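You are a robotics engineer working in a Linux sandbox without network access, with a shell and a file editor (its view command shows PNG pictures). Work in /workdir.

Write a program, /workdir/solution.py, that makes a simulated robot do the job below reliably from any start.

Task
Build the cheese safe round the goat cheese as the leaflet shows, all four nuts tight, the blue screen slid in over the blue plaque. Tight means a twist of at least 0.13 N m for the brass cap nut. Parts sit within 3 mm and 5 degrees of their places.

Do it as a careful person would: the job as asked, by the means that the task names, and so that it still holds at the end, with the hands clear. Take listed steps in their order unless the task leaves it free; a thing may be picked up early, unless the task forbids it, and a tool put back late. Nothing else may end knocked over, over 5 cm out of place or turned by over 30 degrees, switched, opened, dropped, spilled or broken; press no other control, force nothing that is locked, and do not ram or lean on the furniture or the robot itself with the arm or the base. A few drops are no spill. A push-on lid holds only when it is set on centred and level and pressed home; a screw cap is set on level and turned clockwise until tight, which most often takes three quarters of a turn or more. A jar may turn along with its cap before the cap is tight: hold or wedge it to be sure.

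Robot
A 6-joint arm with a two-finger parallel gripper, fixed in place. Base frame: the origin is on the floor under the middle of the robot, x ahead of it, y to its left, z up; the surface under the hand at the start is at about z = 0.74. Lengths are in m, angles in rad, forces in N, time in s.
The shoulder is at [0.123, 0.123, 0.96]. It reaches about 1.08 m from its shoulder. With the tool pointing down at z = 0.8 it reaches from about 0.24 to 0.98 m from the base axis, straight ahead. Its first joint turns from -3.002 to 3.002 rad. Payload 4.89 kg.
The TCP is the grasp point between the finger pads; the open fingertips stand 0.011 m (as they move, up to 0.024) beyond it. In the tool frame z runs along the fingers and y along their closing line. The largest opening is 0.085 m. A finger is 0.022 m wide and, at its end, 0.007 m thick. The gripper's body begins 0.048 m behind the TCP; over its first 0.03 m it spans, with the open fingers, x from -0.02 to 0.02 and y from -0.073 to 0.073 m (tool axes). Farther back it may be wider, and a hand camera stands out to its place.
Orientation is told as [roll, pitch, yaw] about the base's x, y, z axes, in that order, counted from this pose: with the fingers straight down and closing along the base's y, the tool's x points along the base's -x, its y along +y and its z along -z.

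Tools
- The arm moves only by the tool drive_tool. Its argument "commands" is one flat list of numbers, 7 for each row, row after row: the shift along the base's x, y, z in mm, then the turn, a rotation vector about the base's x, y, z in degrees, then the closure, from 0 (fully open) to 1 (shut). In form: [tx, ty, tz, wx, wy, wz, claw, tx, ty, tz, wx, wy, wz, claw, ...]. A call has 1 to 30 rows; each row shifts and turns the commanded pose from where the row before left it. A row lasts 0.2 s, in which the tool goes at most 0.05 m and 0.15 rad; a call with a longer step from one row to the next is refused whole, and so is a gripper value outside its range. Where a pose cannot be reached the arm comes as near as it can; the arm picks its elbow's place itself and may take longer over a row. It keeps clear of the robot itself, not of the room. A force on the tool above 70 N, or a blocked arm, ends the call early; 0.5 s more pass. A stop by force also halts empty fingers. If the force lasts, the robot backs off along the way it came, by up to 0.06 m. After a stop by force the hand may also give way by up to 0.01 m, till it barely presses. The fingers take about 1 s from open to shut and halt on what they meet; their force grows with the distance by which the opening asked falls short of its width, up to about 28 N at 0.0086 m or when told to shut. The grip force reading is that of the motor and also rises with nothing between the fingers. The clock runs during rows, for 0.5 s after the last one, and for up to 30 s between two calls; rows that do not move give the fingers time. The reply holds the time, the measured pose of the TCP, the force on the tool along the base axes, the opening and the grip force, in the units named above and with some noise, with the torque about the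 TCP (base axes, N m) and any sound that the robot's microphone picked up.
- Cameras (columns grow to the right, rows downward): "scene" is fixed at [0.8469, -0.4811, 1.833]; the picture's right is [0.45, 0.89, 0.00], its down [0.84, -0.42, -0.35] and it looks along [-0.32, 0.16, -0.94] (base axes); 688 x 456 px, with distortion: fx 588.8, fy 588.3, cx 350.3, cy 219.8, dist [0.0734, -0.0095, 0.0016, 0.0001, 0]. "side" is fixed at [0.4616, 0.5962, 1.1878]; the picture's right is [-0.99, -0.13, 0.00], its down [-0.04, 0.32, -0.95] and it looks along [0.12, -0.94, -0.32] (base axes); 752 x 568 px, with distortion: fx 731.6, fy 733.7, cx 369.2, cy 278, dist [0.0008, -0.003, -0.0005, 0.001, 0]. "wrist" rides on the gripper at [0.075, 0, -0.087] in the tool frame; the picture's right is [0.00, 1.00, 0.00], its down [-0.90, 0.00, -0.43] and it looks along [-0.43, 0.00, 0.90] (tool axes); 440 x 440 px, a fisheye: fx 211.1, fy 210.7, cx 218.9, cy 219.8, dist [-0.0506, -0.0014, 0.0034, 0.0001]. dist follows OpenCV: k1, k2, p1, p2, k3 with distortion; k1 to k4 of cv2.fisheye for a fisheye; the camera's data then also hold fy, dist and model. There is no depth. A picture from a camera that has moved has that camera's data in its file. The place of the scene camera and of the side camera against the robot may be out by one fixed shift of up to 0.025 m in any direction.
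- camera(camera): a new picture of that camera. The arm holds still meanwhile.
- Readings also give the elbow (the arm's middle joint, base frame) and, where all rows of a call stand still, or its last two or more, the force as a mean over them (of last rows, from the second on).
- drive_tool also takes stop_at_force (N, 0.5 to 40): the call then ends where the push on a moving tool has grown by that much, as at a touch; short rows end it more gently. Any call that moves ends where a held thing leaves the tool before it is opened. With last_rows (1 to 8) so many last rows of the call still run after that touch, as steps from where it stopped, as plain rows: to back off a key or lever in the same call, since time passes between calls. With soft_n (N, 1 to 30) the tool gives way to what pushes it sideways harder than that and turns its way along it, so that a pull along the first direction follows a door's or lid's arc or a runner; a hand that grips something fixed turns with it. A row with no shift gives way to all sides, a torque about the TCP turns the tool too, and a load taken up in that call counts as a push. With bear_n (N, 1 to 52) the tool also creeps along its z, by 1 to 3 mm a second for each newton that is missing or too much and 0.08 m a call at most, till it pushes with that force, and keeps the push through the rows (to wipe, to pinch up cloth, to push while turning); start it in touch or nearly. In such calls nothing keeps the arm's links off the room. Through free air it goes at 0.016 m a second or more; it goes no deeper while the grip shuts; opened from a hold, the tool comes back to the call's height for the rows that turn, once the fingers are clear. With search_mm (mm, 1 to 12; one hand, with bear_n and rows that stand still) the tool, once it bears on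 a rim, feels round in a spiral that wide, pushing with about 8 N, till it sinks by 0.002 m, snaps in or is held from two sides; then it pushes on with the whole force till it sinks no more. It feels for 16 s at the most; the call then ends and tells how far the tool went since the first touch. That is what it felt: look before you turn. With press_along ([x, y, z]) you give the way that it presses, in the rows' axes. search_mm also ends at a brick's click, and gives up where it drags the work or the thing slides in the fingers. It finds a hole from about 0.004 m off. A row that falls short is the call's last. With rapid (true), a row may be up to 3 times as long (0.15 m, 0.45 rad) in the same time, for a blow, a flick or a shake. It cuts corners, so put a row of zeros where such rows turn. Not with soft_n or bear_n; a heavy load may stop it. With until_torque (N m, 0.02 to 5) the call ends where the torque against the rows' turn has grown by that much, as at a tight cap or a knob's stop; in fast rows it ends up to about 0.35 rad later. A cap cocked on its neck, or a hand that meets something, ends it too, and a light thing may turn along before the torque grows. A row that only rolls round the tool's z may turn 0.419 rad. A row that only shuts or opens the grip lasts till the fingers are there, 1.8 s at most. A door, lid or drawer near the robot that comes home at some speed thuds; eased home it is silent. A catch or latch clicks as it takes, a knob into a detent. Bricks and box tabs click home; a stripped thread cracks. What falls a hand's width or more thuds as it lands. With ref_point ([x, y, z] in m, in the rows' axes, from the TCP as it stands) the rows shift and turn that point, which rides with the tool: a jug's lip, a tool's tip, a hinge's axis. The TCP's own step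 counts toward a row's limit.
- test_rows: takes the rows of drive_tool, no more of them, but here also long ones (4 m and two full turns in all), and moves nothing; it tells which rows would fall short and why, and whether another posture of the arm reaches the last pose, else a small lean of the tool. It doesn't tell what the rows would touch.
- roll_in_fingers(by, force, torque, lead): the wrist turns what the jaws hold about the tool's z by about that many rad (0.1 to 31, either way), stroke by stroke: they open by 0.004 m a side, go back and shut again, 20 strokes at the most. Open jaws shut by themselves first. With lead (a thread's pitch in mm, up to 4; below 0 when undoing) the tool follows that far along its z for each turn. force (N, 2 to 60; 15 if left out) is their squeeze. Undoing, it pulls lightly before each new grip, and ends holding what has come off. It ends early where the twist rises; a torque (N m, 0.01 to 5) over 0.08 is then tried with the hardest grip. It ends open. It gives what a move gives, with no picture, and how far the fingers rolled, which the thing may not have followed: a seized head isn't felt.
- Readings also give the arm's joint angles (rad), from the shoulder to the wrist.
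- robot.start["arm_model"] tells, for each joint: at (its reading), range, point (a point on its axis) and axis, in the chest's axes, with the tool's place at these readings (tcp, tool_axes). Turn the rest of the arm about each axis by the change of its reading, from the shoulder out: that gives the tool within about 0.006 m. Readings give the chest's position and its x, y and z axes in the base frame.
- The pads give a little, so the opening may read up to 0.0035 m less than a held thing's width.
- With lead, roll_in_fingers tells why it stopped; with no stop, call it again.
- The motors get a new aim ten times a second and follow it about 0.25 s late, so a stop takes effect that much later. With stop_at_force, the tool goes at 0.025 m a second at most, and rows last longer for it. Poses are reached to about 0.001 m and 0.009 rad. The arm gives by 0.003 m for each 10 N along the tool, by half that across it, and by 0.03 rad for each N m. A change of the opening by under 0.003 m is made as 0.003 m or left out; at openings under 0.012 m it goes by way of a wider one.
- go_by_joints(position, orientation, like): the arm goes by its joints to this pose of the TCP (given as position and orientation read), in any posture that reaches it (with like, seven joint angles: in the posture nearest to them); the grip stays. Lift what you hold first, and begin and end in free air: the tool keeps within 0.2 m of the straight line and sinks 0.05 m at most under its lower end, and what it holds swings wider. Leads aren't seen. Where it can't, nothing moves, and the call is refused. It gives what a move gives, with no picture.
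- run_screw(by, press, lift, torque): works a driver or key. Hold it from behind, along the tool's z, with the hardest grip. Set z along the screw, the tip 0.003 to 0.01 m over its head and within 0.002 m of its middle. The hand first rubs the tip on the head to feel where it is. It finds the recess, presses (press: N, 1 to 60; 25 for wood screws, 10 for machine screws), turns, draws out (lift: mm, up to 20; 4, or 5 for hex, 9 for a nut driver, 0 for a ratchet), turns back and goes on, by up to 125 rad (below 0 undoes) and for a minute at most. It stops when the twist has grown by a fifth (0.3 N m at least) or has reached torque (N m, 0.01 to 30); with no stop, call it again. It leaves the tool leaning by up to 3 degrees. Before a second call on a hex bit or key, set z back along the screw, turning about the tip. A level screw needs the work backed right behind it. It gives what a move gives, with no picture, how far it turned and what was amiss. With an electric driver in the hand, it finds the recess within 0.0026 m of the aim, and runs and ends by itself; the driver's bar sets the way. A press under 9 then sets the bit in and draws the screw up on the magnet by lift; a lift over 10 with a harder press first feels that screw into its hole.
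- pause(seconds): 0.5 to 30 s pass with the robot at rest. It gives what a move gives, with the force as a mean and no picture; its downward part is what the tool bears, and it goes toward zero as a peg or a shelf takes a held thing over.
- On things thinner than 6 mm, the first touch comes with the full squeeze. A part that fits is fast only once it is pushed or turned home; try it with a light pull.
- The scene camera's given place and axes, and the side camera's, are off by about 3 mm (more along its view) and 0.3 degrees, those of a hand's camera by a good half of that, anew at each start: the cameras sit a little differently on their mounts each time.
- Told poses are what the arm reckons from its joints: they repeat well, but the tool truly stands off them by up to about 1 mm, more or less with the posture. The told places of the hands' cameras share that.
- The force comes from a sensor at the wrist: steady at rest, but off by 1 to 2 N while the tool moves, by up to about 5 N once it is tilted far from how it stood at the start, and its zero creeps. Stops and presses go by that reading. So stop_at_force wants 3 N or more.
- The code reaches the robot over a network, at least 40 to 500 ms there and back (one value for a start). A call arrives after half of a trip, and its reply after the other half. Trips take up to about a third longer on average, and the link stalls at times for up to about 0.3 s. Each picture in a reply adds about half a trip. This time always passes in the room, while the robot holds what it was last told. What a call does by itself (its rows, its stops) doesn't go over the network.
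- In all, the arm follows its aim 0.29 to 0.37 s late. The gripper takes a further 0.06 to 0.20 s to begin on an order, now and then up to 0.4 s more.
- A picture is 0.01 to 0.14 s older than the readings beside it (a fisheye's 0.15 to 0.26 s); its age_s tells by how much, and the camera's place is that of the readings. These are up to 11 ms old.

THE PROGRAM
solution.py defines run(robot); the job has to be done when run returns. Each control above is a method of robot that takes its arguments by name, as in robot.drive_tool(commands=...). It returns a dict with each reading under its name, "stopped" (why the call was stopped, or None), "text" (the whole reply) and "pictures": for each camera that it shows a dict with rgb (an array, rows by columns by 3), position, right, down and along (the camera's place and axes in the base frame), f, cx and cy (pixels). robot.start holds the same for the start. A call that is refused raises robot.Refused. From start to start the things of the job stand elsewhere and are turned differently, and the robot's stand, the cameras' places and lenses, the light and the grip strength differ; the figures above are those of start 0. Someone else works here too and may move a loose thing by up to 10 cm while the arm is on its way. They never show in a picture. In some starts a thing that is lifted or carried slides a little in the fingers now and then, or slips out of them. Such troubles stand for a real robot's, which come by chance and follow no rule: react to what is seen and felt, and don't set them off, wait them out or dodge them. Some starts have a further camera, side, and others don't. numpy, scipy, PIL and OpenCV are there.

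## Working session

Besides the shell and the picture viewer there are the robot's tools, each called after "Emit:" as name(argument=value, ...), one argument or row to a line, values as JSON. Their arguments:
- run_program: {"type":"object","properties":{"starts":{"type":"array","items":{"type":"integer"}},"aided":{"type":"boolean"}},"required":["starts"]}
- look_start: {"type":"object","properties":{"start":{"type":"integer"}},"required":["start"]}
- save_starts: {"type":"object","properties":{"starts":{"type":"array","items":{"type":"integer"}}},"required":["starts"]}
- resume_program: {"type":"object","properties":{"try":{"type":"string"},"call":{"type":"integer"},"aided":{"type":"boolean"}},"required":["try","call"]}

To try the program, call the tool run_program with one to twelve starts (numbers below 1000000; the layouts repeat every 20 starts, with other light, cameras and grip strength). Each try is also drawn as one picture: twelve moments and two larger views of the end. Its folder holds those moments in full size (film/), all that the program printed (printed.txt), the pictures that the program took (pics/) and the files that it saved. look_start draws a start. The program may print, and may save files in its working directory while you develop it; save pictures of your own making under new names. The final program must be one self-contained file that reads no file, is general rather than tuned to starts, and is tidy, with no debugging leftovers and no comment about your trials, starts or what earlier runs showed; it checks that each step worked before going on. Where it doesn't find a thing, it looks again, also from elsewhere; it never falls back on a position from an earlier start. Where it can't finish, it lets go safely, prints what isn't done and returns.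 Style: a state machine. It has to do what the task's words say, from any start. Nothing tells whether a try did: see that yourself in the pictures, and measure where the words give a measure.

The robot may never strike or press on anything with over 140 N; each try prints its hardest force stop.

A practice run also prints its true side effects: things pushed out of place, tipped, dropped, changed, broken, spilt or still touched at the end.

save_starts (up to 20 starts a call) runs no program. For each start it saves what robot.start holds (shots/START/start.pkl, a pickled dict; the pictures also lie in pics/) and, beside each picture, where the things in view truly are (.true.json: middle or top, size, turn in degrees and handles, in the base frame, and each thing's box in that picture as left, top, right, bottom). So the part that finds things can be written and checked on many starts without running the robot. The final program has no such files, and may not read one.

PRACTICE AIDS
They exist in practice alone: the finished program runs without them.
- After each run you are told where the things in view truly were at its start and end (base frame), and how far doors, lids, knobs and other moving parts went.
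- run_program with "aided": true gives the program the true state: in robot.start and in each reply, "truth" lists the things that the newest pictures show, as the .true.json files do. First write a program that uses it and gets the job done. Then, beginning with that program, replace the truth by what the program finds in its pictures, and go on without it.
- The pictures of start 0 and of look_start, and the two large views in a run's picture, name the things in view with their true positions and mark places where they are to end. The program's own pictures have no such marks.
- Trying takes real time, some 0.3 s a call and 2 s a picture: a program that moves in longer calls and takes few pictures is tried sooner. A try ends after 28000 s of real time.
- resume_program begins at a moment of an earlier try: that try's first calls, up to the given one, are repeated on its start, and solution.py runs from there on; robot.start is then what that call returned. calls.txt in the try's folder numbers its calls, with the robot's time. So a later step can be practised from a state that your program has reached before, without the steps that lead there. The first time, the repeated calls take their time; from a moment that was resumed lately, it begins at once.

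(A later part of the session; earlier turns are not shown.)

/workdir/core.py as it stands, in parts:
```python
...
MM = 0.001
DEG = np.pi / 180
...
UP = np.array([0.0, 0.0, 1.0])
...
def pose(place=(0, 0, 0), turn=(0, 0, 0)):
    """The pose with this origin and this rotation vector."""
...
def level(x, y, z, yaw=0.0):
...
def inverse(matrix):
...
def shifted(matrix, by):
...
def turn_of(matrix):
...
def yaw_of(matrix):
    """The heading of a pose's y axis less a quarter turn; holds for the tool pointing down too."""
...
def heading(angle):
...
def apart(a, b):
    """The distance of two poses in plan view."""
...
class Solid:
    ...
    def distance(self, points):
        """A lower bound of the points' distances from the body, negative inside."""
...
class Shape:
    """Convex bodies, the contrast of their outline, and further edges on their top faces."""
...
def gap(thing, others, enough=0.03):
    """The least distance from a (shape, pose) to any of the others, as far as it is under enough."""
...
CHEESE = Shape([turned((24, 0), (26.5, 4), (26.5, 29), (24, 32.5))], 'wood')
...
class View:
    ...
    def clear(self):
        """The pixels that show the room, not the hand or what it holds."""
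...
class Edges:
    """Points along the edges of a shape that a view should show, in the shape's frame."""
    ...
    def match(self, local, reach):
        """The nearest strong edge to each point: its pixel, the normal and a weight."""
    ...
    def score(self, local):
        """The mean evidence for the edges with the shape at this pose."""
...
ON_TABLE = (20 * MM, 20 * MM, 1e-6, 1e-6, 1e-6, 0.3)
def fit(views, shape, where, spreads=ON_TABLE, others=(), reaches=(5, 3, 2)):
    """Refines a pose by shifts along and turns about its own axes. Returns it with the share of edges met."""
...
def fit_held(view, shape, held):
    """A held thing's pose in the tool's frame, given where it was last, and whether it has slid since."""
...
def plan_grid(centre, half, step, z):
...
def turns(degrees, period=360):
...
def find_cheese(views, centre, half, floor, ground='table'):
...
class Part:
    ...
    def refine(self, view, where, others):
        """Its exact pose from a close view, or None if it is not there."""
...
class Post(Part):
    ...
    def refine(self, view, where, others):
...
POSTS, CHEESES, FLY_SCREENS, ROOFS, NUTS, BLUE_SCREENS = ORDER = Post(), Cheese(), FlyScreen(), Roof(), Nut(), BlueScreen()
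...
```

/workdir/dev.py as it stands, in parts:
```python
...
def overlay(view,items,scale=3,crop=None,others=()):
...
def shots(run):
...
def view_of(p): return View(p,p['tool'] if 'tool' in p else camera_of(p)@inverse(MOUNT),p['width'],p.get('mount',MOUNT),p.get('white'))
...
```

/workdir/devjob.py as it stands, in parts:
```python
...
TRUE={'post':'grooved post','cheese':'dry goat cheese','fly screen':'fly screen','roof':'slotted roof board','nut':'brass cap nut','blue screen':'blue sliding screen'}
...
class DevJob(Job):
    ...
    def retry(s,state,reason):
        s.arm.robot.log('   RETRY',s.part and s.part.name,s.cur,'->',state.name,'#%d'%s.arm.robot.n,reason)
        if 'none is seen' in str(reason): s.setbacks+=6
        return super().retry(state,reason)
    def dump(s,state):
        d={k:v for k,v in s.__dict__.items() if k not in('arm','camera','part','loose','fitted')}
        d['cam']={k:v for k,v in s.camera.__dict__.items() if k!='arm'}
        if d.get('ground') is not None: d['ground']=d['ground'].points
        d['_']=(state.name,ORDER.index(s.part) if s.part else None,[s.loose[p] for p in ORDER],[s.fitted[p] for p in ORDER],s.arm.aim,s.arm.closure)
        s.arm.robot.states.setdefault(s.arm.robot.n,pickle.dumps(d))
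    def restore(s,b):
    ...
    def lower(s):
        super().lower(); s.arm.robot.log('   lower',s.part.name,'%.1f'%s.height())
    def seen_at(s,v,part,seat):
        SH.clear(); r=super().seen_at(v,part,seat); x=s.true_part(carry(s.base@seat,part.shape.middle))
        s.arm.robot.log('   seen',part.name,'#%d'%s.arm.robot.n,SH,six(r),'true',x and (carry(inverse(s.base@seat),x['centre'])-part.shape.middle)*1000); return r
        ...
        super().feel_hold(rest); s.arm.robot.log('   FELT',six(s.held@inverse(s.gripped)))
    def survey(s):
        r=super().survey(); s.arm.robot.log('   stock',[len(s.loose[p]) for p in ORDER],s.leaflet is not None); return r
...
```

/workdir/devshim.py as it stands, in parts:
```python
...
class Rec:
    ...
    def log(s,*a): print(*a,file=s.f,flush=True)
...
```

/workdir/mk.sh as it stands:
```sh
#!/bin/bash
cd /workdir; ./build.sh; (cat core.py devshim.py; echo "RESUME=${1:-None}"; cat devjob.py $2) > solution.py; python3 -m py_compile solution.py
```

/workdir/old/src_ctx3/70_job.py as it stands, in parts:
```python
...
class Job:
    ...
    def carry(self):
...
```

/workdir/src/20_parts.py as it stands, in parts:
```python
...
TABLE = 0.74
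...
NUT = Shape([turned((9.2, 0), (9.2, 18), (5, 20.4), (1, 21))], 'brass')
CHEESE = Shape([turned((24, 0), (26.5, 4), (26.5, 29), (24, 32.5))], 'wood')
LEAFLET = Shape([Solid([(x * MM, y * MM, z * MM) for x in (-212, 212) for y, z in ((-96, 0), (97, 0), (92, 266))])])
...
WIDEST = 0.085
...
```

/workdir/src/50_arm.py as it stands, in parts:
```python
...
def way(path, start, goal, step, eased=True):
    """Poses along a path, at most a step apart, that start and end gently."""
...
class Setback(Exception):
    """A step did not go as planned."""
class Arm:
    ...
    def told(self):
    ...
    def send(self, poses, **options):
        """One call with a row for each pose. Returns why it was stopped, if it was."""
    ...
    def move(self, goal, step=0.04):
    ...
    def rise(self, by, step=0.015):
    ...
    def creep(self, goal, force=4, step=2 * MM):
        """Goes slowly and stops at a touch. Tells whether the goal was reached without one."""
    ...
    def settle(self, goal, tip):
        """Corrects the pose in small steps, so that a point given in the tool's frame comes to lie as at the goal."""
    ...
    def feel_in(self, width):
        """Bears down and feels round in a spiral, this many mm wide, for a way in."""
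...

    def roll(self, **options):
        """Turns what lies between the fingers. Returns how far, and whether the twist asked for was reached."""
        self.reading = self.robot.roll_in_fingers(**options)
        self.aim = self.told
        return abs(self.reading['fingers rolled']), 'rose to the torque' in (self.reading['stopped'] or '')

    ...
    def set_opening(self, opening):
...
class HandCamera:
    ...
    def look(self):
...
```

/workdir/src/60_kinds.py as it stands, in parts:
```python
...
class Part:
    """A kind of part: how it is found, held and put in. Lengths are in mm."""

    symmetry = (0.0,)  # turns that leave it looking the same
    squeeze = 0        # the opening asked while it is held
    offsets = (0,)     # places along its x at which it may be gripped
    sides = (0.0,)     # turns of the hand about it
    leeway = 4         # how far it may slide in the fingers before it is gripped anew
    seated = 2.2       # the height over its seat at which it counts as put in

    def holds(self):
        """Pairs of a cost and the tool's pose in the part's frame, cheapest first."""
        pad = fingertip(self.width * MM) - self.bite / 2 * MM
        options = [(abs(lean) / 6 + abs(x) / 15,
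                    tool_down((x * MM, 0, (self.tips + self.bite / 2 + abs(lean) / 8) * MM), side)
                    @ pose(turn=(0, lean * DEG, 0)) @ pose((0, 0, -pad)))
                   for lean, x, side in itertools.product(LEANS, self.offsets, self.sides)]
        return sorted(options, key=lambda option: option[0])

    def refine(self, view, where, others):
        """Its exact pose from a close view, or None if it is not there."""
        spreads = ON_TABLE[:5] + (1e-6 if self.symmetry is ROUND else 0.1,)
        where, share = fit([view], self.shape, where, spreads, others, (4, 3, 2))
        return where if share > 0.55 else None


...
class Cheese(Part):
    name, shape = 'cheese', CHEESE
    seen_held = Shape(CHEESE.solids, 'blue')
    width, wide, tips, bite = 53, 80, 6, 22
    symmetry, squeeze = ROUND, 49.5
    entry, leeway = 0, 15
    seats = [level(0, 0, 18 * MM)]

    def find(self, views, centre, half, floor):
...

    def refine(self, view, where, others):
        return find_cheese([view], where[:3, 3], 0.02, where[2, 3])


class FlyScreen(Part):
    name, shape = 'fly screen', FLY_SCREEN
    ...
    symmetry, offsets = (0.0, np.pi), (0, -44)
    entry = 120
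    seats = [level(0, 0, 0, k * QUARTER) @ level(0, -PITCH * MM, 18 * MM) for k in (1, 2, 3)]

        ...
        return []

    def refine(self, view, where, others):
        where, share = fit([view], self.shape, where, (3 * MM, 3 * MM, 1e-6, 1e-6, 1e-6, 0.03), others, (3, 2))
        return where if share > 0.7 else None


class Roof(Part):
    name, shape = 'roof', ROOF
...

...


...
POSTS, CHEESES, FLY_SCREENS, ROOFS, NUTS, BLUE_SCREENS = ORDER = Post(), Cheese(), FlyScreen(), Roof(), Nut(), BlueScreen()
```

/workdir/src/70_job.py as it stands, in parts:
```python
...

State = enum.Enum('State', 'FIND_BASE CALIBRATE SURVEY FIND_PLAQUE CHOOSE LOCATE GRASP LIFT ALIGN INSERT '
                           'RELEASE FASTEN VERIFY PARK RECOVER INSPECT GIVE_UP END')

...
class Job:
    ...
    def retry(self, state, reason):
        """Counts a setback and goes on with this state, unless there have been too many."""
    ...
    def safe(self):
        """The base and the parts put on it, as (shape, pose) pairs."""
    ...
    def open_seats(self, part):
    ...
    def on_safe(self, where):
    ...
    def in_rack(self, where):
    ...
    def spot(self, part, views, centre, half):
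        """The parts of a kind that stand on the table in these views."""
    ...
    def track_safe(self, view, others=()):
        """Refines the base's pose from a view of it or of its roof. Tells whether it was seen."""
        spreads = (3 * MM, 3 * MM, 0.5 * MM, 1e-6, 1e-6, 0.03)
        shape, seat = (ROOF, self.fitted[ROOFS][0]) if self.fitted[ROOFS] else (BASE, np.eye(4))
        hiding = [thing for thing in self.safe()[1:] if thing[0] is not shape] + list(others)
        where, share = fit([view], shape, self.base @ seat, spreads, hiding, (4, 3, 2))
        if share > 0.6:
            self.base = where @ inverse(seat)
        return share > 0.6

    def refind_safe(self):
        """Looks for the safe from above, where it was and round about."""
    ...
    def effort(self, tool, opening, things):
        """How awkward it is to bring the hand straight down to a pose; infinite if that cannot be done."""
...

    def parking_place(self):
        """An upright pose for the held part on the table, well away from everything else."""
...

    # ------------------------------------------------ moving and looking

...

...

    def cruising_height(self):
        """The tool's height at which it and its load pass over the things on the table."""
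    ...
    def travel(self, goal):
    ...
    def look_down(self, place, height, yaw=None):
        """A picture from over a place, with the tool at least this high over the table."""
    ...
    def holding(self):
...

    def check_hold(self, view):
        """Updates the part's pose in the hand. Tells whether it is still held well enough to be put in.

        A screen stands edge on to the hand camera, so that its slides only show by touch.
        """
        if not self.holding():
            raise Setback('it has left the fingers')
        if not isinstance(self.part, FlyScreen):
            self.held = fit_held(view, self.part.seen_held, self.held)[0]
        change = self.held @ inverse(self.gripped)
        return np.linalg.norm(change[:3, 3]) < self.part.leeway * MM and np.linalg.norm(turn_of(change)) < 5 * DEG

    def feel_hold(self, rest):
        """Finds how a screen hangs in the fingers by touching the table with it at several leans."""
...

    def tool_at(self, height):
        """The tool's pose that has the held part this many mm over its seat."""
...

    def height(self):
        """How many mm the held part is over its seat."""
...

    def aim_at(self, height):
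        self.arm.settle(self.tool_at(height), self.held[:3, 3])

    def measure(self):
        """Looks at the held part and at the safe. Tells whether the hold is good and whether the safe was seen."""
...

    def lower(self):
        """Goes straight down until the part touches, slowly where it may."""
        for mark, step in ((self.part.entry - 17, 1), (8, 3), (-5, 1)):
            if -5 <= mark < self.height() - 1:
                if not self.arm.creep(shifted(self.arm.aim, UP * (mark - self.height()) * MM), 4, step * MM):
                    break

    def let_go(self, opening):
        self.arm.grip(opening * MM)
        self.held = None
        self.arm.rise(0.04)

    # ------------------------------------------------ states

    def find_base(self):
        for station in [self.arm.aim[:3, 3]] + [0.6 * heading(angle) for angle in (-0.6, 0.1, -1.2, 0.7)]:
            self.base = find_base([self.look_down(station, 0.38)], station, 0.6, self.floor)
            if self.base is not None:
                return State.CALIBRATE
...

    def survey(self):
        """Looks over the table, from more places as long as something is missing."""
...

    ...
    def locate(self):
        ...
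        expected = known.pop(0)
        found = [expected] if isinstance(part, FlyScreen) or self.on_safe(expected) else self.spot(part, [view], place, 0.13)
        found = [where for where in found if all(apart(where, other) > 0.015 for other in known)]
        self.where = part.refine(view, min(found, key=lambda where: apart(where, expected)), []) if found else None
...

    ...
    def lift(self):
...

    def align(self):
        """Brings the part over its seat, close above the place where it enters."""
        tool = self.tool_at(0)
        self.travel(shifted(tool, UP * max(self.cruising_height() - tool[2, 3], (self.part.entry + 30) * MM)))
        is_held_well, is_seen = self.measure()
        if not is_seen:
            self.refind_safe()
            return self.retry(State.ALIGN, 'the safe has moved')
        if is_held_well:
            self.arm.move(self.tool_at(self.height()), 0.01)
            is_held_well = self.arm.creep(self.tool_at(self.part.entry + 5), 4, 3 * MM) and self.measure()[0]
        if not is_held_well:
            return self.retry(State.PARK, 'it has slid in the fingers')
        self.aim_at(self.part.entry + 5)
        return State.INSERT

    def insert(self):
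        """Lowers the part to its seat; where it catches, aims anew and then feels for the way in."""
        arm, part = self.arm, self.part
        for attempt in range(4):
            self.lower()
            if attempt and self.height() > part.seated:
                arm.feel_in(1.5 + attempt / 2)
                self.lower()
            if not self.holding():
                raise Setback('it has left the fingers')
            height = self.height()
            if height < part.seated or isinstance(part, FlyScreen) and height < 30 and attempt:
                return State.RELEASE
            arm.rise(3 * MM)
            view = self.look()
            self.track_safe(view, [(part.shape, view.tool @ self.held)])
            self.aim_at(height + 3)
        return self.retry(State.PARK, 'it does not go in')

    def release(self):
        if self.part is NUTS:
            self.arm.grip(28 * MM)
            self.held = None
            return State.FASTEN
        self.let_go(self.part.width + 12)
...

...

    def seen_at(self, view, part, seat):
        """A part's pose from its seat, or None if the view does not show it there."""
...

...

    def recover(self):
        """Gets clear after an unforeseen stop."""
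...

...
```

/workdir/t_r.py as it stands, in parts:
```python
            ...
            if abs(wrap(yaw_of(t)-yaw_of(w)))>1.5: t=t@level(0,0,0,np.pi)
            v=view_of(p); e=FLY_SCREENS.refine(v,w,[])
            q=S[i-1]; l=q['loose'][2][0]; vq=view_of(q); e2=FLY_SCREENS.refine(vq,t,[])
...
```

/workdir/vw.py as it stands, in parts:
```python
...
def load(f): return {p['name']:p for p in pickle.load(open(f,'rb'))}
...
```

View /workdir/v/a.png

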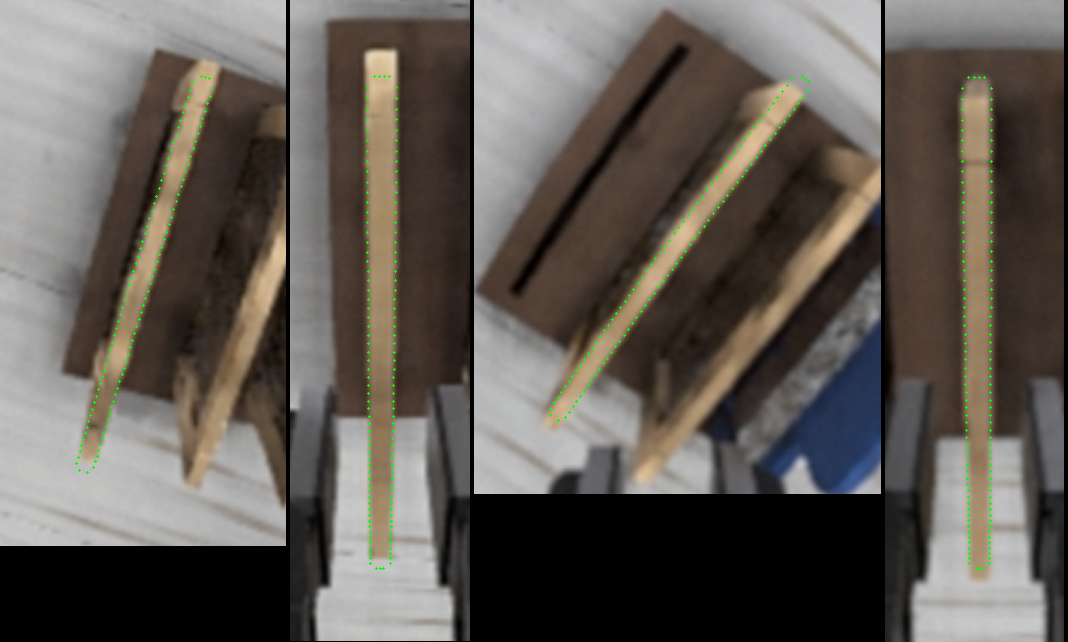

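```bash
cd /workdir && cat > t_c.py <<'EOF'
from dev import *
ims=[]
for run in ('019_start0','019_start1','019_start3','019_start4'):
    S=list(shots(run).values())
    for i,p in enumerate(S):
        if p['tag'].startswith('GRASP:cheese') and S[i-1]['tag'].startswith('LOCATE'):
            x=[x for x in p['read']['truth'] if 'goat' in x['name']][0]; v=view_of(p); t=level(*x['centre'][:2],p['floor'],yaw_of(v.tool))
            e=CHEESES.refine(v,p['where'],[]); out=[(inverse(t)@e)[:2,3]*1000]
            for c in ('wood','dark','any'):
                f,sh=fit([v],Shape(CHEESE.solids,c),e,ON_TABLE[:5]+(1e-6,),reaches=(6,4,3,2)); out+=[c,(inverse(t)@f)[:2,3]*1000,round(sh,2)]
            print(run,p['name'],*out)
            if len(ims)<5 and (not ims or run!=last): ims.append(overlay(v,[(CHEESE,t)],3,25)); last=run
print(x)
H=max(i.shape[0] for i in ims); cv2.imwrite('v/a.png',np.hstack([np.pad(i,((0,H-i.shape[0]),(0,4),(0,0))) for i in ims])[...,::-1])
EOF
python3 t_c.py; python3 - <<'EOF'
import pickle
s=pickle.load(open('/workdir/shots/0/start.pkl','rb'))
print([(j['at'],j['range']) for j in s['arm_model']['joints']] if 'joints' in s['arm_model'] else s['arm_model'])
EOF
```

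```text
019_start0 128 [2.72 2.41] wood [0.17 2.27] 0.35 dark [-0.38  2.8 ] 0.34 any [0.07 0.41] 0.74
019_start0 147 [ 2.4  -0.81] wood [2.26 0.23] 0.43 dark [2.7  0.13] 0.3 any [ 1.69 -0.88] 0.7
019_start0 166 [ 2.51 -0.75] wood [1.97 0.62] 0.46 dark [2.91 0.52] 0.35 any [ 1.47 -0.91] 0.68
019_start1 153 [2.98 2.34] wood [1.71 0.59] 0.36 dark [1.92 1.48] 0.3 any [1.01 0.9 ] 0.71
019_start1 177 [1.07 0.44] wood [2.42 0.5 ] 0.34 dark [-0.05  1.41] 0.22 any [ 0.87 -0.07] 0.68
019_start3 171 [3.64 0.53] wood [1.38 1.49] 0.46 dark [2.08 0.62] 0.19 any [-0.47 -0.1 ] 0.53
019_start3 190 [3.15 0.41] wood [0.04 1.05] 0.49 dark [1.91 0.44] 0.32 any [ 0.62 -0.98] 0.62
019_start3 209 [5.26 0.95] wood [1.53 0.84] 0.57 dark [1.65 2.37] 0.26 any [1.24 1.34] 0.59
019_start3 213 [4.08 0.45] wood [0.8  0.98] 0.57 dark [0.69 2.24] 0.3 any [ 0.81 -0.73] 0.66
019_start3 253 [ 2.43 -1.27] wood [ 1.27 -0.75] 0.45 dark [ 1.35 -0.96] 0.21 any [ 1.34 -0.91] 0.63
019_start4 127 [1.93 0.05] wood [-0.38  0.47] 0.59 dark [0.59 2.01] 0.24 any [-0.87  0.08] 0.68
019_start4 146 [ 2.37 -0.26] wood [ 1.25 -0.91] 0.5 dark [0.22 1.4 ] 0.35 any [-0.76 -0.84] 0.72
{'name': 'dry goat cheese', 'centre': [0.689, -0.361, 0.756], 'size': [0.054, 0.054, 0.033], 'yaw': -53.0, 'tilt': 0, 'foot_top_z': [0.74, 0.773]}
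{'at': [-0.47002, 0.13038, 0.0, 1.61949, 1.75144, 1.57115, -0.47316], 'range': [[-2.96706, 2.96706], [-1.65806, 1.95477], [0.0, 0.0], [0.03491, 2.86234], [-1.15192, 4.76475], [-2.96706, 2.96706], [-3.05433, 3.05433]], 'point': [[0.06, 0.0, 0.0], [0.1225, 0.123, 0.0], [0.1225, 0.123, 0.0], [0.1124, -0.0188, 0.4214], [0.4563, -0.1935, 0.3516], [0.5139, -0.0803, 0.3516], [0.6031, -0.1257, 0.2518]], 'axis': [[0.0, 0.0, 1.0], [0.453, 0.8915, 0.0], [0.0, 0.0, 0.0], [0.453, 0.8915, 0.0], [-0.453, -0.8915, 0.0], [-0.8915, 0.453, -0.0016], [0.0013, -0.001, -1.0]], 'slides': [False, False, False, False, False, False, False], 'tcp': [0.6033, -0.1258, 0.1097], 'tool_axes': [[-1.0, -0.003, -0.0013], [-0.003, 1.0, -0.001], [0.0013, -0.001, -1.0]]}
```

View /workdir/v/a.png

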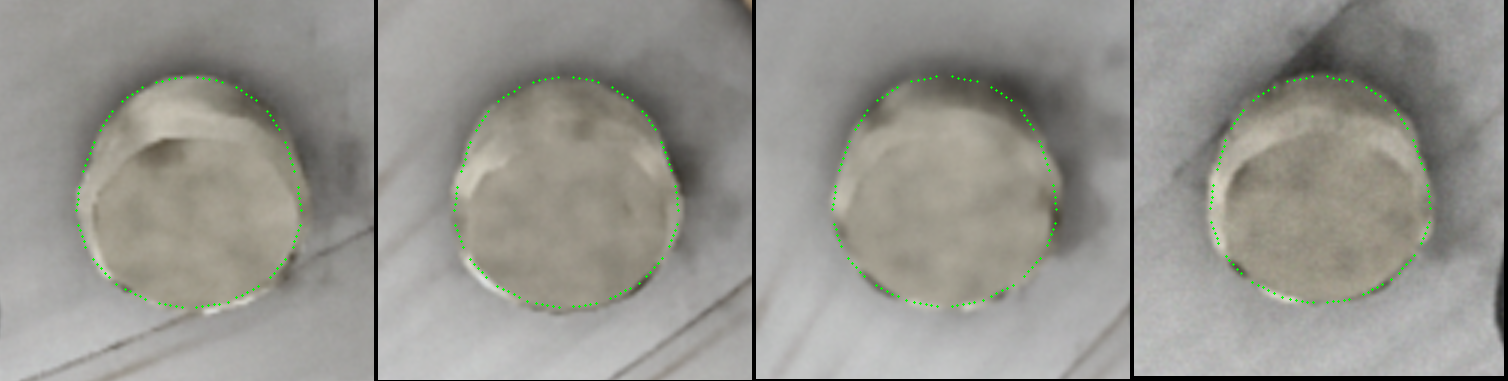

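```bash
cd /workdir && python3 - <<'EOF'
def sub(p,*pairs):
    s=open(p).read()
    for a,b in pairs:
        assert s.count(a)==1,(p,a,s.count(a))
        s=s.replace(a,b)
    open(p,'w').write(s)
def cut(p,a,b,new):
    s=open(p).read(); i=s.index(a); j=s.index(b,i); open(p,'w').write(s[:i]+new+s[j:])
open('ed.py','w').write('''def sub(p,*pairs):
    s=open(p).read()
    for a,b in pairs:
        assert s.count(a)==1,(p,a,s.count(a))
        s=s.replace(a,b)
    open(p,'w').write(s)
def cut(p,a,b,new):
    s=open(p).read(); i=s.index(a); j=s.index(b,i); open(p,'w').write(s[:i]+new+s[j:])
''')
sub('src/20_parts.py',("(24, 32.5))], 'wood')","(24, 32.5))], 'any')"))
sub('src/60_kinds.py',
("""    seated = 2.2       # the height over its seat at which it counts as put in
""","""    seated = 2.2       # the height over its seat at which it counts as put in
    is_watched = True  # whether the hand camera can tell how it lies in the fingers
"""),
("    entry, leeway = 0, 15\n","    entry, seated, is_watched = 0, 26, False\n"),
("""        return find_cheese([view], where[:3, 3], 0.02, where[2, 3])
""","""        where = find_cheese([view], where[:3, 3], 0.02, where[2, 3], 'straw' if where[2, 3] > TABLE + 0.01 else 'table')
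        return None if where is None else fit([view], CHEESE, where, ON_TABLE[:5] + (1e-6,), others, (6, 4, 3, 2))[0]
"""),
("    entry = 120\n","    entry, seated, is_watched = 120, 26, False\n"),
("""        where, share = fit([view], self.shape, where, (3 * MM, 3 * MM, 1e-6, 1e-6, 1e-6, 0.03), others, (3, 2))
        return where if share > 0.7 else None
""","""        spreads = (3 * MM, 3 * MM, 0.5 * MM, 1e-6, 1e-6, 0.03)
        where, _ = fit([view], self.shape, where, spreads, others, (4, 3, 2))
        ends = Edges(view, Shape(self.shape.solids, None, self.shape.marks[1:4:2]), where, spacing=1, hidden_too=True)
        options = [where @ level(x * MM, 0, 0) for x in sorted(range(-30, 31), key=abs)]
        where = max(options, key=lambda option: ends.score(inverse(view.camera) @ option) - apart(option, where) * 3)
        where, share = fit([view], self.shape, where, spreads, others, (2,))
        return where if share > 0.7 else None
"""))
sub('src/50_arm.py',("""    def roll(self""",'''    def wipe(self, shift):
        """Goes slowly sideways while bearing down."""
        for poses in np.array_split(way(between, self.aim, shifted(self.aim, shift), 1.2 * MM, eased=False), 3):
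            self.send(list(poses), bear_n=9)
            self.aim = poses[-1]
        self.aim = self.told

    def roll(self'''))
J='src/70_job.py'
cut(J,'    def feel_hold(','    def tool_at(','')
cut(J,'    def parking_place(','    # ------------------------------------------------ moving','''    def parking_place(self, lane):
        """An upright pose for the held part, with room round it and for a lane along its x on the table."""
        places = plan_grid(self.base[:3, 3], 0.6, 0.02, self.floor + 0.01).reshape(-1, 3)
        reach = np.linalg.norm(places[:, :2], axis=1)
        places, shape, things = places[(reach > 0.42) & (reach < 0.8)], self.part.shape, self.things()
        room = np.min([solid.distance(carry(inverse(where), places)) for other, where in things for solid in other.solids]
                      + [0.02 - self.ground.distance(places)], axis=0)
        merit = np.minimum(room, shape.radius + 0.05) - 0.05 * np.linalg.norm(places - self.arm.aim[:3, 3], axis=1)

        def cost(where):
            ends = [where @ level(x, 0, 0) for x in {-lane / 2, lane / 2}]
            space = min(min(gap((shape, end), things, 0.06), 0.04 - self.ground.distance(carry(end, shape.points)).max()) for end in ends)
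            if space < 0.012:
                return np.inf
            return max(self.effort(end @ inverse(self.held), self.part.wide, things) for end in ends) - space / (10 * MM)

        for place in places[np.argsort(-merit)[:40:2]]:
            best = min((level(*place[:2], self.floor, yaw) for yaw in turns(15)), key=cost)
            if cost(best) < 3:
                return best
        raise Setback('there is no room to put it down')

''')
cut(J,'    def check_hold(','    def tool_at(','''    def check_hold(self, view):
        """Updates the part's pose in the hand. Tells whether it is still held well enough to be put in."""
        if not self.holding():
            raise Setback('it has left the fingers')
        if self.part.is_watched:
            self.held = fit_held(view, self.part.seen_held, self.held)[0]
        change = self.held @ inverse(self.gripped)
        return np.linalg.norm(change[:3, 3]) < self.part.leeway * MM and np.linalg.norm(turn_of(change)) < 5 * DEG

''')
cut(J,'    def tool_at(','    def height(','''    def tool_at(self, height, nudge=(0, 0)):
        """The tool's pose that has the held part this many mm over its seat."""
        return self.base @ self.seat @ level(*np.multiply((*nudge, height), MM)) @ inverse(self.held)

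''')
sub(J,("""    def aim_at(self, height):
        self.arm.settle(self.tool_at(height), self.held[:3, 3])""","""    def aim_at(self, height, nudge=(0, 0)):
        self.arm.settle(self.tool_at(height, nudge), self.held[:3, 3])"""),
("'FIND_BASE CALIBRATE SURVEY FIND_PLAQUE CHOOSE LOCATE GRASP LIFT ALIGN INSERT '\n                           'RELEASE","'FIND_BASE CALIBRATE SURVEY FIND_PLAQUE CHOOSE LOCATE GRASP LIFT ALIGN INSERT SLIDE_IN '\n                           'RELEASE"))
cut(J,'    def lower(','    def let_go(','''    def lower(self):
        """Goes straight down until the part touches, slowly where it may. Tells whether it is on its seat."""
        for mark, step in ((self.part.entry - 17, 1), (8, 3), (-5, 1)):
            if -5 <= mark < self.height() - 1:
                if not self.arm.creep(shifted(self.arm.aim, UP * (mark - self.height()) * MM), 3.5, step * MM):
                    break
        if not self.holding():
            raise Setback('it has left the fingers')
        return self.height() < self.part.seated

    def back_off(self, height, nudge=(0, 0)):
        """Rises to a height over the seat, looks where the safe is now and aims anew."""
        self.arm.rise((height - self.height()) * MM)
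        view = self.look()
        self.track_safe(view, [(self.part.shape, view.tool @ self.held)])
        self.aim_at(height, nudge)

''')
cut(J,'    def align(','    def release(','''    def align(self):
        """Brings the part over its seat, close above the place where it enters."""
        tool = self.tool_at(0)
        if self.part is not CHEESES or apart(tool, self.arm.aim) > 0.015:
            self.travel(shifted(tool, UP * max(self.cruising_height() - tool[2, 3], (self.part.entry + 30) * MM)))
        is_held_well, is_seen = self.measure()
        if not is_seen:
            self.refind_safe()
            return self.retry(State.ALIGN, 'the safe has moved')
        if is_held_well:
            self.arm.move(self.tool_at(self.height()), 0.01)
            is_free = self.arm.creep(self.tool_at(self.part.entry + 5), 3.5, 3 * MM)
            if not is_free and self.height() < self.part.seated:
                return State.RELEASE
            is_held_well = is_free and self.measure()[0]
        if not is_held_well:
            return self.retry(State.PARK, 'it has slid in the fingers')
        self.aim_at(self.part.entry + 5)
        return State.SLIDE_IN if isinstance(self.part, FlyScreen) else State.INSERT

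    def insert(self):
        """Lowers the part to its seat; where it catches, aims anew and feels for the way in."""
        for width in (1.5, 2, 2.5, 3):
            if self.lower():
                return State.RELEASE
            self.back_off(self.height() + 3)
            if not self.lower():
                self.arm.feel_in(width)
        return State.RELEASE if self.lower() else self.retry(State.PARK, 'it does not go in')

    def slide_in(self):
        """Lowers a screen into its grooves. Bearing down would turn it in the fingers, so it is tried spot by spot."""
        for nudge in ((0, 0), (1.4, 0), (-1.4, 0), (0, 1.2), (0, -1.2), (2.6, 0), (-2.6, 0), None):
            if self.lower():
                if self.height() > 2:
                    self.arm.creep(self.tool_at(-2), 10, MM)
                return State.RELEASE
            if nudge is not None:
                self.back_off(max(self.height() + 3, self.part.entry + 5), nudge)
        return self.retry(State.PARK, 'it does not go in')

''')
cut(J,'    def seen_at(','    def recover(','''    def seen_at(self, view):
        """The part's pose from its seat, or None if the view does not show it there."""
        part, seat = self.part, self.base @ self.seat
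        spreads = (3 * MM, 3 * MM, 1e-6) if part is CHEESES else (0.7 * MM, 0.7 * MM, 4 * MM)
        fits = [fit([view], part.seen_held, seat @ level(0, 0, z * MM), (*spreads, 1e-6, 1e-6, 0.01), self.safe()[1:], (4, 3, 2))
                for z in ((0, 8, 16, 24) if isinstance(part, FlyScreen) else (0,))]
        where, share = max(fits, key=lambda pair: pair[1])
        return inverse(seat) @ where if share > 0.5 else None

    def verify(self):
        part, centre = self.part, self.base[:3, 3]
        yaw = yaw_of(self.arm.aim)
        view = self.look_down(centre + 0.03 * heading(yaw), 0.26, yaw)
        if part is not ROOFS:
            self.track_safe(view, [(part.shape, self.base @ self.seat)])
        off = self.seen_at(view)
        if part is CHEESES and off is not None and np.linalg.norm(off[:2, 3]) > 1.8 * MM:
            self.loose[part].insert(0, self.base @ self.seat @ off)
            return self.retry(State.LOCATE, 'it is off the middle')
        self.fitted[part][self.slot] = self.seat
        if part is ROOFS and off is not None:
            self.fitted[part][self.slot] = self.seat @ level(*np.clip(off[:2, 3], -0.8 * MM, 0.8 * MM), 0)
        self.setbacks = 0
        return State.CHOOSE

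    def park(self):
        """Stands the held part on the table, to be gripped anew."""
        arm, part, rest = self.arm, self.part, self.where
        if self.seat is not None and apart(arm.aim @ self.held, rest) < 0.03 and not (self.in_rack(rest) or self.on_safe(rest)):
            arm.move(shifted(rest @ inverse(self.held), UP * max((arm.aim @ self.held - rest)[2, 3], 0.01)), 0.005)
        else:
            self.travel(shifted(arm.aim, UP * max(self.cruising_height() - arm.aim[2, 3], 0)))
            self.check_hold(self.look())
            if isinstance(part, FlyScreen):
                return State.SQUARE_UP
            rest = self.parking_place(0)
            self.travel(shifted(rest @ inverse(self.held), UP * 0.04))
            self.check_hold(self.look())
            arm.move(shifted(rest @ inverse(self.held), UP * 0.03), 0.01)
        arm.creep(shifted(rest @ inverse(self.held), UP * -6 * MM), 4, 1.5 * MM)
        self.let_go(part.wide)
        self.loose[part].insert(0, rest)
        return State.LOCATE

    def square_up(self):
        """Wipes a screen to and fro on the table, so that it turns in the fingers until it stands flat, and leaves it there."""
        arm, lane = self.arm, 0.1
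        tool = self.parking_place(lane) @ inverse(self.held) @ pose((-lane / 2, 0, 0))
        self.travel(shifted(tool, UP * 0.08))
        arm.creep(shifted(tool, UP * -0.02), 4, 3 * MM)
        for stroke in (lane, -0.6 * lane):
            arm.wipe(stroke * tool[:3, 0])
        rest = arm.told @ self.held
        self.let_go(self.part.wide)
        self.loose[self.part].insert(0, level(*rest[:2, 3], self.floor, yaw_of(rest)))
        return State.LOCATE

''')
sub(J,("VERIFY PARK RECOVER","VERIFY PARK SQUARE_UP RECOVER"),
("""        self.held = None
        self.arm.set_opening(WIDEST / 2)
""","""        if self.held is not None:
            under = self.arm.aim @ self.held
            self.loose[self.part].insert(0, self.where if apart(under, self.where) < 0.03 else level(*under[:2, 3], self.floor))
        self.held = None
        self.arm.set_opening(WIDEST / 2)
"""),
("""        self.refind_safe()
        return State.SURVEY
""","""        self.refind_safe()
        return State.CHOOSE
"""))
cut('devjob.py','    def feel_hold(','    def survey(','')
sub('devjob.py',
("        super().lower(); s.arm.robot.log('   lower',s.part.name,'%.1f'%s.height())","        r=super().lower(); s.arm.robot.log('   lower',s.part.name,'%.1f'%s.height()); return r"),
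("""    def seen_at(s,v,part,seat):
        SH.clear(); r=super().seen_at(v,part,seat);""","""    def seen_at(s,v):
        part,seat=s.part,s.seat; SH.clear(); r=super().seen_at(v);"""),
("        if 'none is seen' in str(reason): s.setbacks+=6\n","""        if 'none is seen' in str(reason):
            s.misses=getattr(s,'misses',0)+1
            if s.misses%2==0:
                s.arm.robot.log('   SKIP',s.part.name); k=s.open_seats(s.part)[0]; s.fitted[s.part][k]=s.part.seats[k]; s.setbacks=0; return State.CHOOSE
        if 'left' in str(reason):
            R=s.arm.robot; R.log('   DROP',s.part.name,'from',(s.arm.told@s.held)[:3,3]*1000-(0,0,740),'origin',s.where[:2,3]*1000,'base',s.base[:2,3]*1000,'t %.0f'%(s.arm.reading['time']-s.t0))
            R.camera(camera='scene'); R.log('   NOW',[(x['centre'],x['tilt']) for x in R.truth if x['name']==TRUE[s.part.name]])
"""),
("    def survey(s):","    def lift(s):\n        s.t0=s.arm.reading['time']; return super().lift()\n    def survey(s):"))
EOF
./mk.sh; sed -i 's/print(run,p\[.name.\],.survey.*/print(run,p["name"],six(inverse(t)@FLY_SCREENS.refine(vq,w,[])),six(inverse(t)@FLY_SCREENS.refine(vq,t@level(0.02,0.002,0,0.02),[])),six(inverse(t)@e))/; /^H=max/d' t_r.py; python3 t_r.py
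```

```text
019_start0 197 (-0.8 0.1 0.5 | 0.0 -0.0 2.2) (-0.8 0.2 0.1 | 0.0 -0.0 2.2) (0.0 0.5 0.5 | 0.0 -0.0 -3.1)
019_start0 274 (0.1 0.5 0.5 | 0.0 -0.0 0.3) (-0.0 0.5 0.0 | 0.0 -0.0 2.2) (-0.4 0.6 0.5 | -0.0 -0.0 -1.7)
019_start0 301 (-0.1 -0.1 0.5 | 0.0 -0.0 3.1) (-0.1 -0.1 0.1 | 0.0 -0.0 3.4) (-0.2 0.6 0.4 | -0.0 0.0 -0.2)
019_start1 197 (0.4 -0.1 0.0 | 0.0 -0.0 -0.7) (0.5 -0.1 0.1 | 0.0 -0.0 -0.8) (0.8 -0.2 0.0 | 0.0 -0.0 -0.1)
019_start1 271 (0.6 0.6 -0.0 | -0.0 0.0 -0.4) (0.7 0.6 0.0 | 0.0 -0.0 0.2) (-2.3 0.5 -0.1 | -0.0 0.0 1.0)
019_start1 295 (0.4 0.0 0.0 | -0.0 0.0 -2.5) (0.4 0.0 0.1 | 0.0 -0.0 -2.5) (0.2 0.3 0.0 | -0.0 0.0 0.4)
019_start1 318 (-0.1 -0.4 -0.0 | -0.0 0.0 -0.2) (-0.1 -0.3 0.0 | 0.0 -0.0 0.3) (-0.7 -0.2 -0.1 | -0.0 -0.0 3.2)
019_start3 273 (0.5 0.4 -0.5 | 0.0 0.0 -12.2) (0.5 0.3 -0.0 | 0.0 0.0 -12.2) (0.2 0.4 -0.3 | -0.0 0.0 -8.3)
019_start3 295 (0.0 0.7 -0.4 | -0.0 0.0 -11.5) (0.1 0.6 -0.0 | 0.0 -0.0 -11.5) (-0.6 0.2 -0.5 | 0.0 0.0 -8.1)
019_start3 339 (-0.1 0.5 -0.4 | 0.0 -0.0 -9.9) (-0.0 0.4 -0.0 | 0.0 -0.0 -9.9) (-0.7 0.5 -0.5 | -0.0 -0.0 -10.4)
019_start4 173 (-1.6 0.1 -1.2 | 0.0 0.0 3.9) (-1.5 0.0 0.0 | 0.0 -0.0 3.3) (-0.3 0.2 -1.2 | 0.0 0.0 0.9)
019_start4 207 (-0.9 0.2 -1.2 | 0.0 -0.0 0.3) (-0.8 0.0 0.1 | 0.0 -0.0 -0.9) (-0.3 0.4 -1.1 | -0.0 -0.0 0.4)
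019_start4 229 (0.1 0.3 -1.2 | -0.0 0.0 -0.7) (0.2 0.1 0.0 | 0.0 -0.0 -1.3) (3.6 0.5 -1.2 | -0.0 0.0 0.2)
019_start4 276 (0.4 0.7 -1.2 | -0.0 0.0 -6.2) (-0.1 0.7 -0.0 | 0.0 -0.0 -5.4) (-0.7 0.5 -1.3 | -0.0 -0.0 -6.0)
```

```bash
cd /workdir && python3 - <<'EOF'
from ed import *
cut('src/60_kinds.py',"""        spreads = (3 * MM, 3 * MM, 0.5 * MM, 1e-6, 1e-6, 0.03)
        where, _ = fit(""","class Roof(",'''        where, share = fit([view], self.shape, where, (MM, 3 * MM, 0.5 * MM, 1e-6, 1e-6, 0.03), others, (3, 2))
        return where if share > 0.7 else None

    def seek(self, view, where):
        """Slides a rough pose along the top rail until both ends match."""
        where, _ = fit([view], self.shape, where, (MM, 3 * MM, 0.5 * MM, 1e-6, 1e-6, 0.03), (), (4, 3, 2))
        ends = Edges(view, Shape(self.shape.solids, None, self.shape.marks[1:4:2]), where, spacing=1, hidden_too=True)
        options = [where @ level(x * MM, 0, 0) for x in range(-30, 31)]
        scores = ndimage.uniform_filter1d([ends.score(inverse(view.camera) @ option) for option in options], 3)
        return options[np.argmax(scores)]


''')
sub('src/70_job.py',("""        found = [expected] if isinstance(part, FlyScreen) or self.on_safe(expected) else self.spot(part, [view], place, 0.13)
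""","""        if isinstance(part, FlyScreen):
            found = [part.seek(view, expected)]
        else:
            found = [expected] if self.on_safe(expected) else self.spot(part, [view], place, 0.13)
"""))
EOF
./mk.sh; sed -i 's/FLY_SCREENS.refine(vq,w,\[\])),six/FLY_SCREENS.refine(vq,FLY_SCREENS.seek(vq,w),[])),six/; s/FLY_SCREENS.refine(vq,t@level(0.02,0.002,0,0.02),\[\])/FLY_SCREENS.refine(vq,FLY_SCREENS.seek(vq,t@level(0.02,0.002,0,0.02)),[])/; s/e=FLY_SCREENS.refine(v,w,\[\])/e=FLY_SCREENS.refine(v,t@level(0.0007,0,0),[])/' t_r.py; python3 t_r.py
```

```text
019_start0 197 (-0.8 0.1 0.5 | 0.0 -0.0 2.3) (-0.9 0.2 0.1 | 0.0 0.0 2.5) (0.6 0.5 0.1 | -0.0 -0.0 -2.7)
019_start0 274 (0.0 0.5 0.5 | 0.0 -0.0 0.2) (-0.1 0.5 0.0 | 0.0 -0.0 0.7) (0.8 0.5 0.1 | -0.0 0.0 2.4)
019_start0 301 (-0.1 -0.2 0.5 | 0.0 -0.0 2.9) (-0.1 -0.1 0.1 | 0.0 -0.0 3.3) (0.7 0.6 0.0 | -0.0 0.0 2.1)
019_start1 197 (0.5 -0.1 0.0 | 0.0 -0.0 -0.7) (0.3 -0.1 0.1 | 0.0 0.0 -0.7) (0.8 -0.2 0.1 | 0.0 -0.0 -1.6)
019_start1 271 (0.6 0.6 -0.0 | -0.0 0.0 0.1) (0.7 0.6 0.0 | 0.0 -0.0 -0.3) (0.3 0.5 0.0 | -0.0 -0.0 0.9)
019_start1 295 (0.3 0.0 0.0 | -0.0 0.0 -2.5) (0.3 0.0 0.1 | 0.0 0.0 -2.7) (0.6 0.3 0.0 | -0.0 -0.0 1.4)
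019_start1 318 (-0.1 -0.3 -0.0 | -0.0 0.0 0.2) (-0.1 -0.4 0.0 | 0.0 -0.0 -0.2) (0.7 -0.1 -0.0 | 0.0 0.0 2.5)
019_start3 273 (0.5 0.4 -0.5 | 0.0 0.0 -12.3) (0.3 0.3 0.0 | 0.0 0.0 -12.3) (0.3 0.5 0.0 | -0.0 -0.0 -8.3)
019_start3 295 (0.1 0.7 -0.5 | -0.0 -0.0 -11.5) (0.0 0.6 -0.0 | 0.0 0.0 -11.4) (0.6 0.2 0.0 | -0.0 -0.0 -8.2)
019_start3 339 (-0.1 0.5 -0.4 | 0.0 -0.0 -10.1) (-0.0 0.4 0.0 | 0.0 0.0 -9.7) (0.6 0.4 0.0 | -0.0 -0.0 -9.4)
019_start4 173 (-1.7 0.1 -1.2 | 0.0 0.0 3.8) (-1.6 -0.0 0.1 | 0.0 0.0 3.1) (0.2 0.2 -0.1 | -0.0 -0.0 0.1)
019_start4 207 (-0.9 0.2 -1.2 | 0.0 -0.0 0.6) (-0.8 0.0 0.1 | 0.0 0.0 0.3) (-0.4 0.4 -0.1 | -0.0 -0.0 0.3)
019_start4 229 (0.1 0.3 -1.2 | -0.0 0.0 -0.7) (0.1 0.1 0.0 | 0.0 0.0 -1.1) (0.7 0.4 -0.0 | -0.0 0.0 1.4)
019_start4 276 (-0.0 0.7 -1.2 | -0.0 0.0 -5.6) (-0.1 0.7 -0.0 | 0.0 -0.0 -5.3) (0.5 0.5 -0.1 | -0.0 -0.0 -5.5)
```

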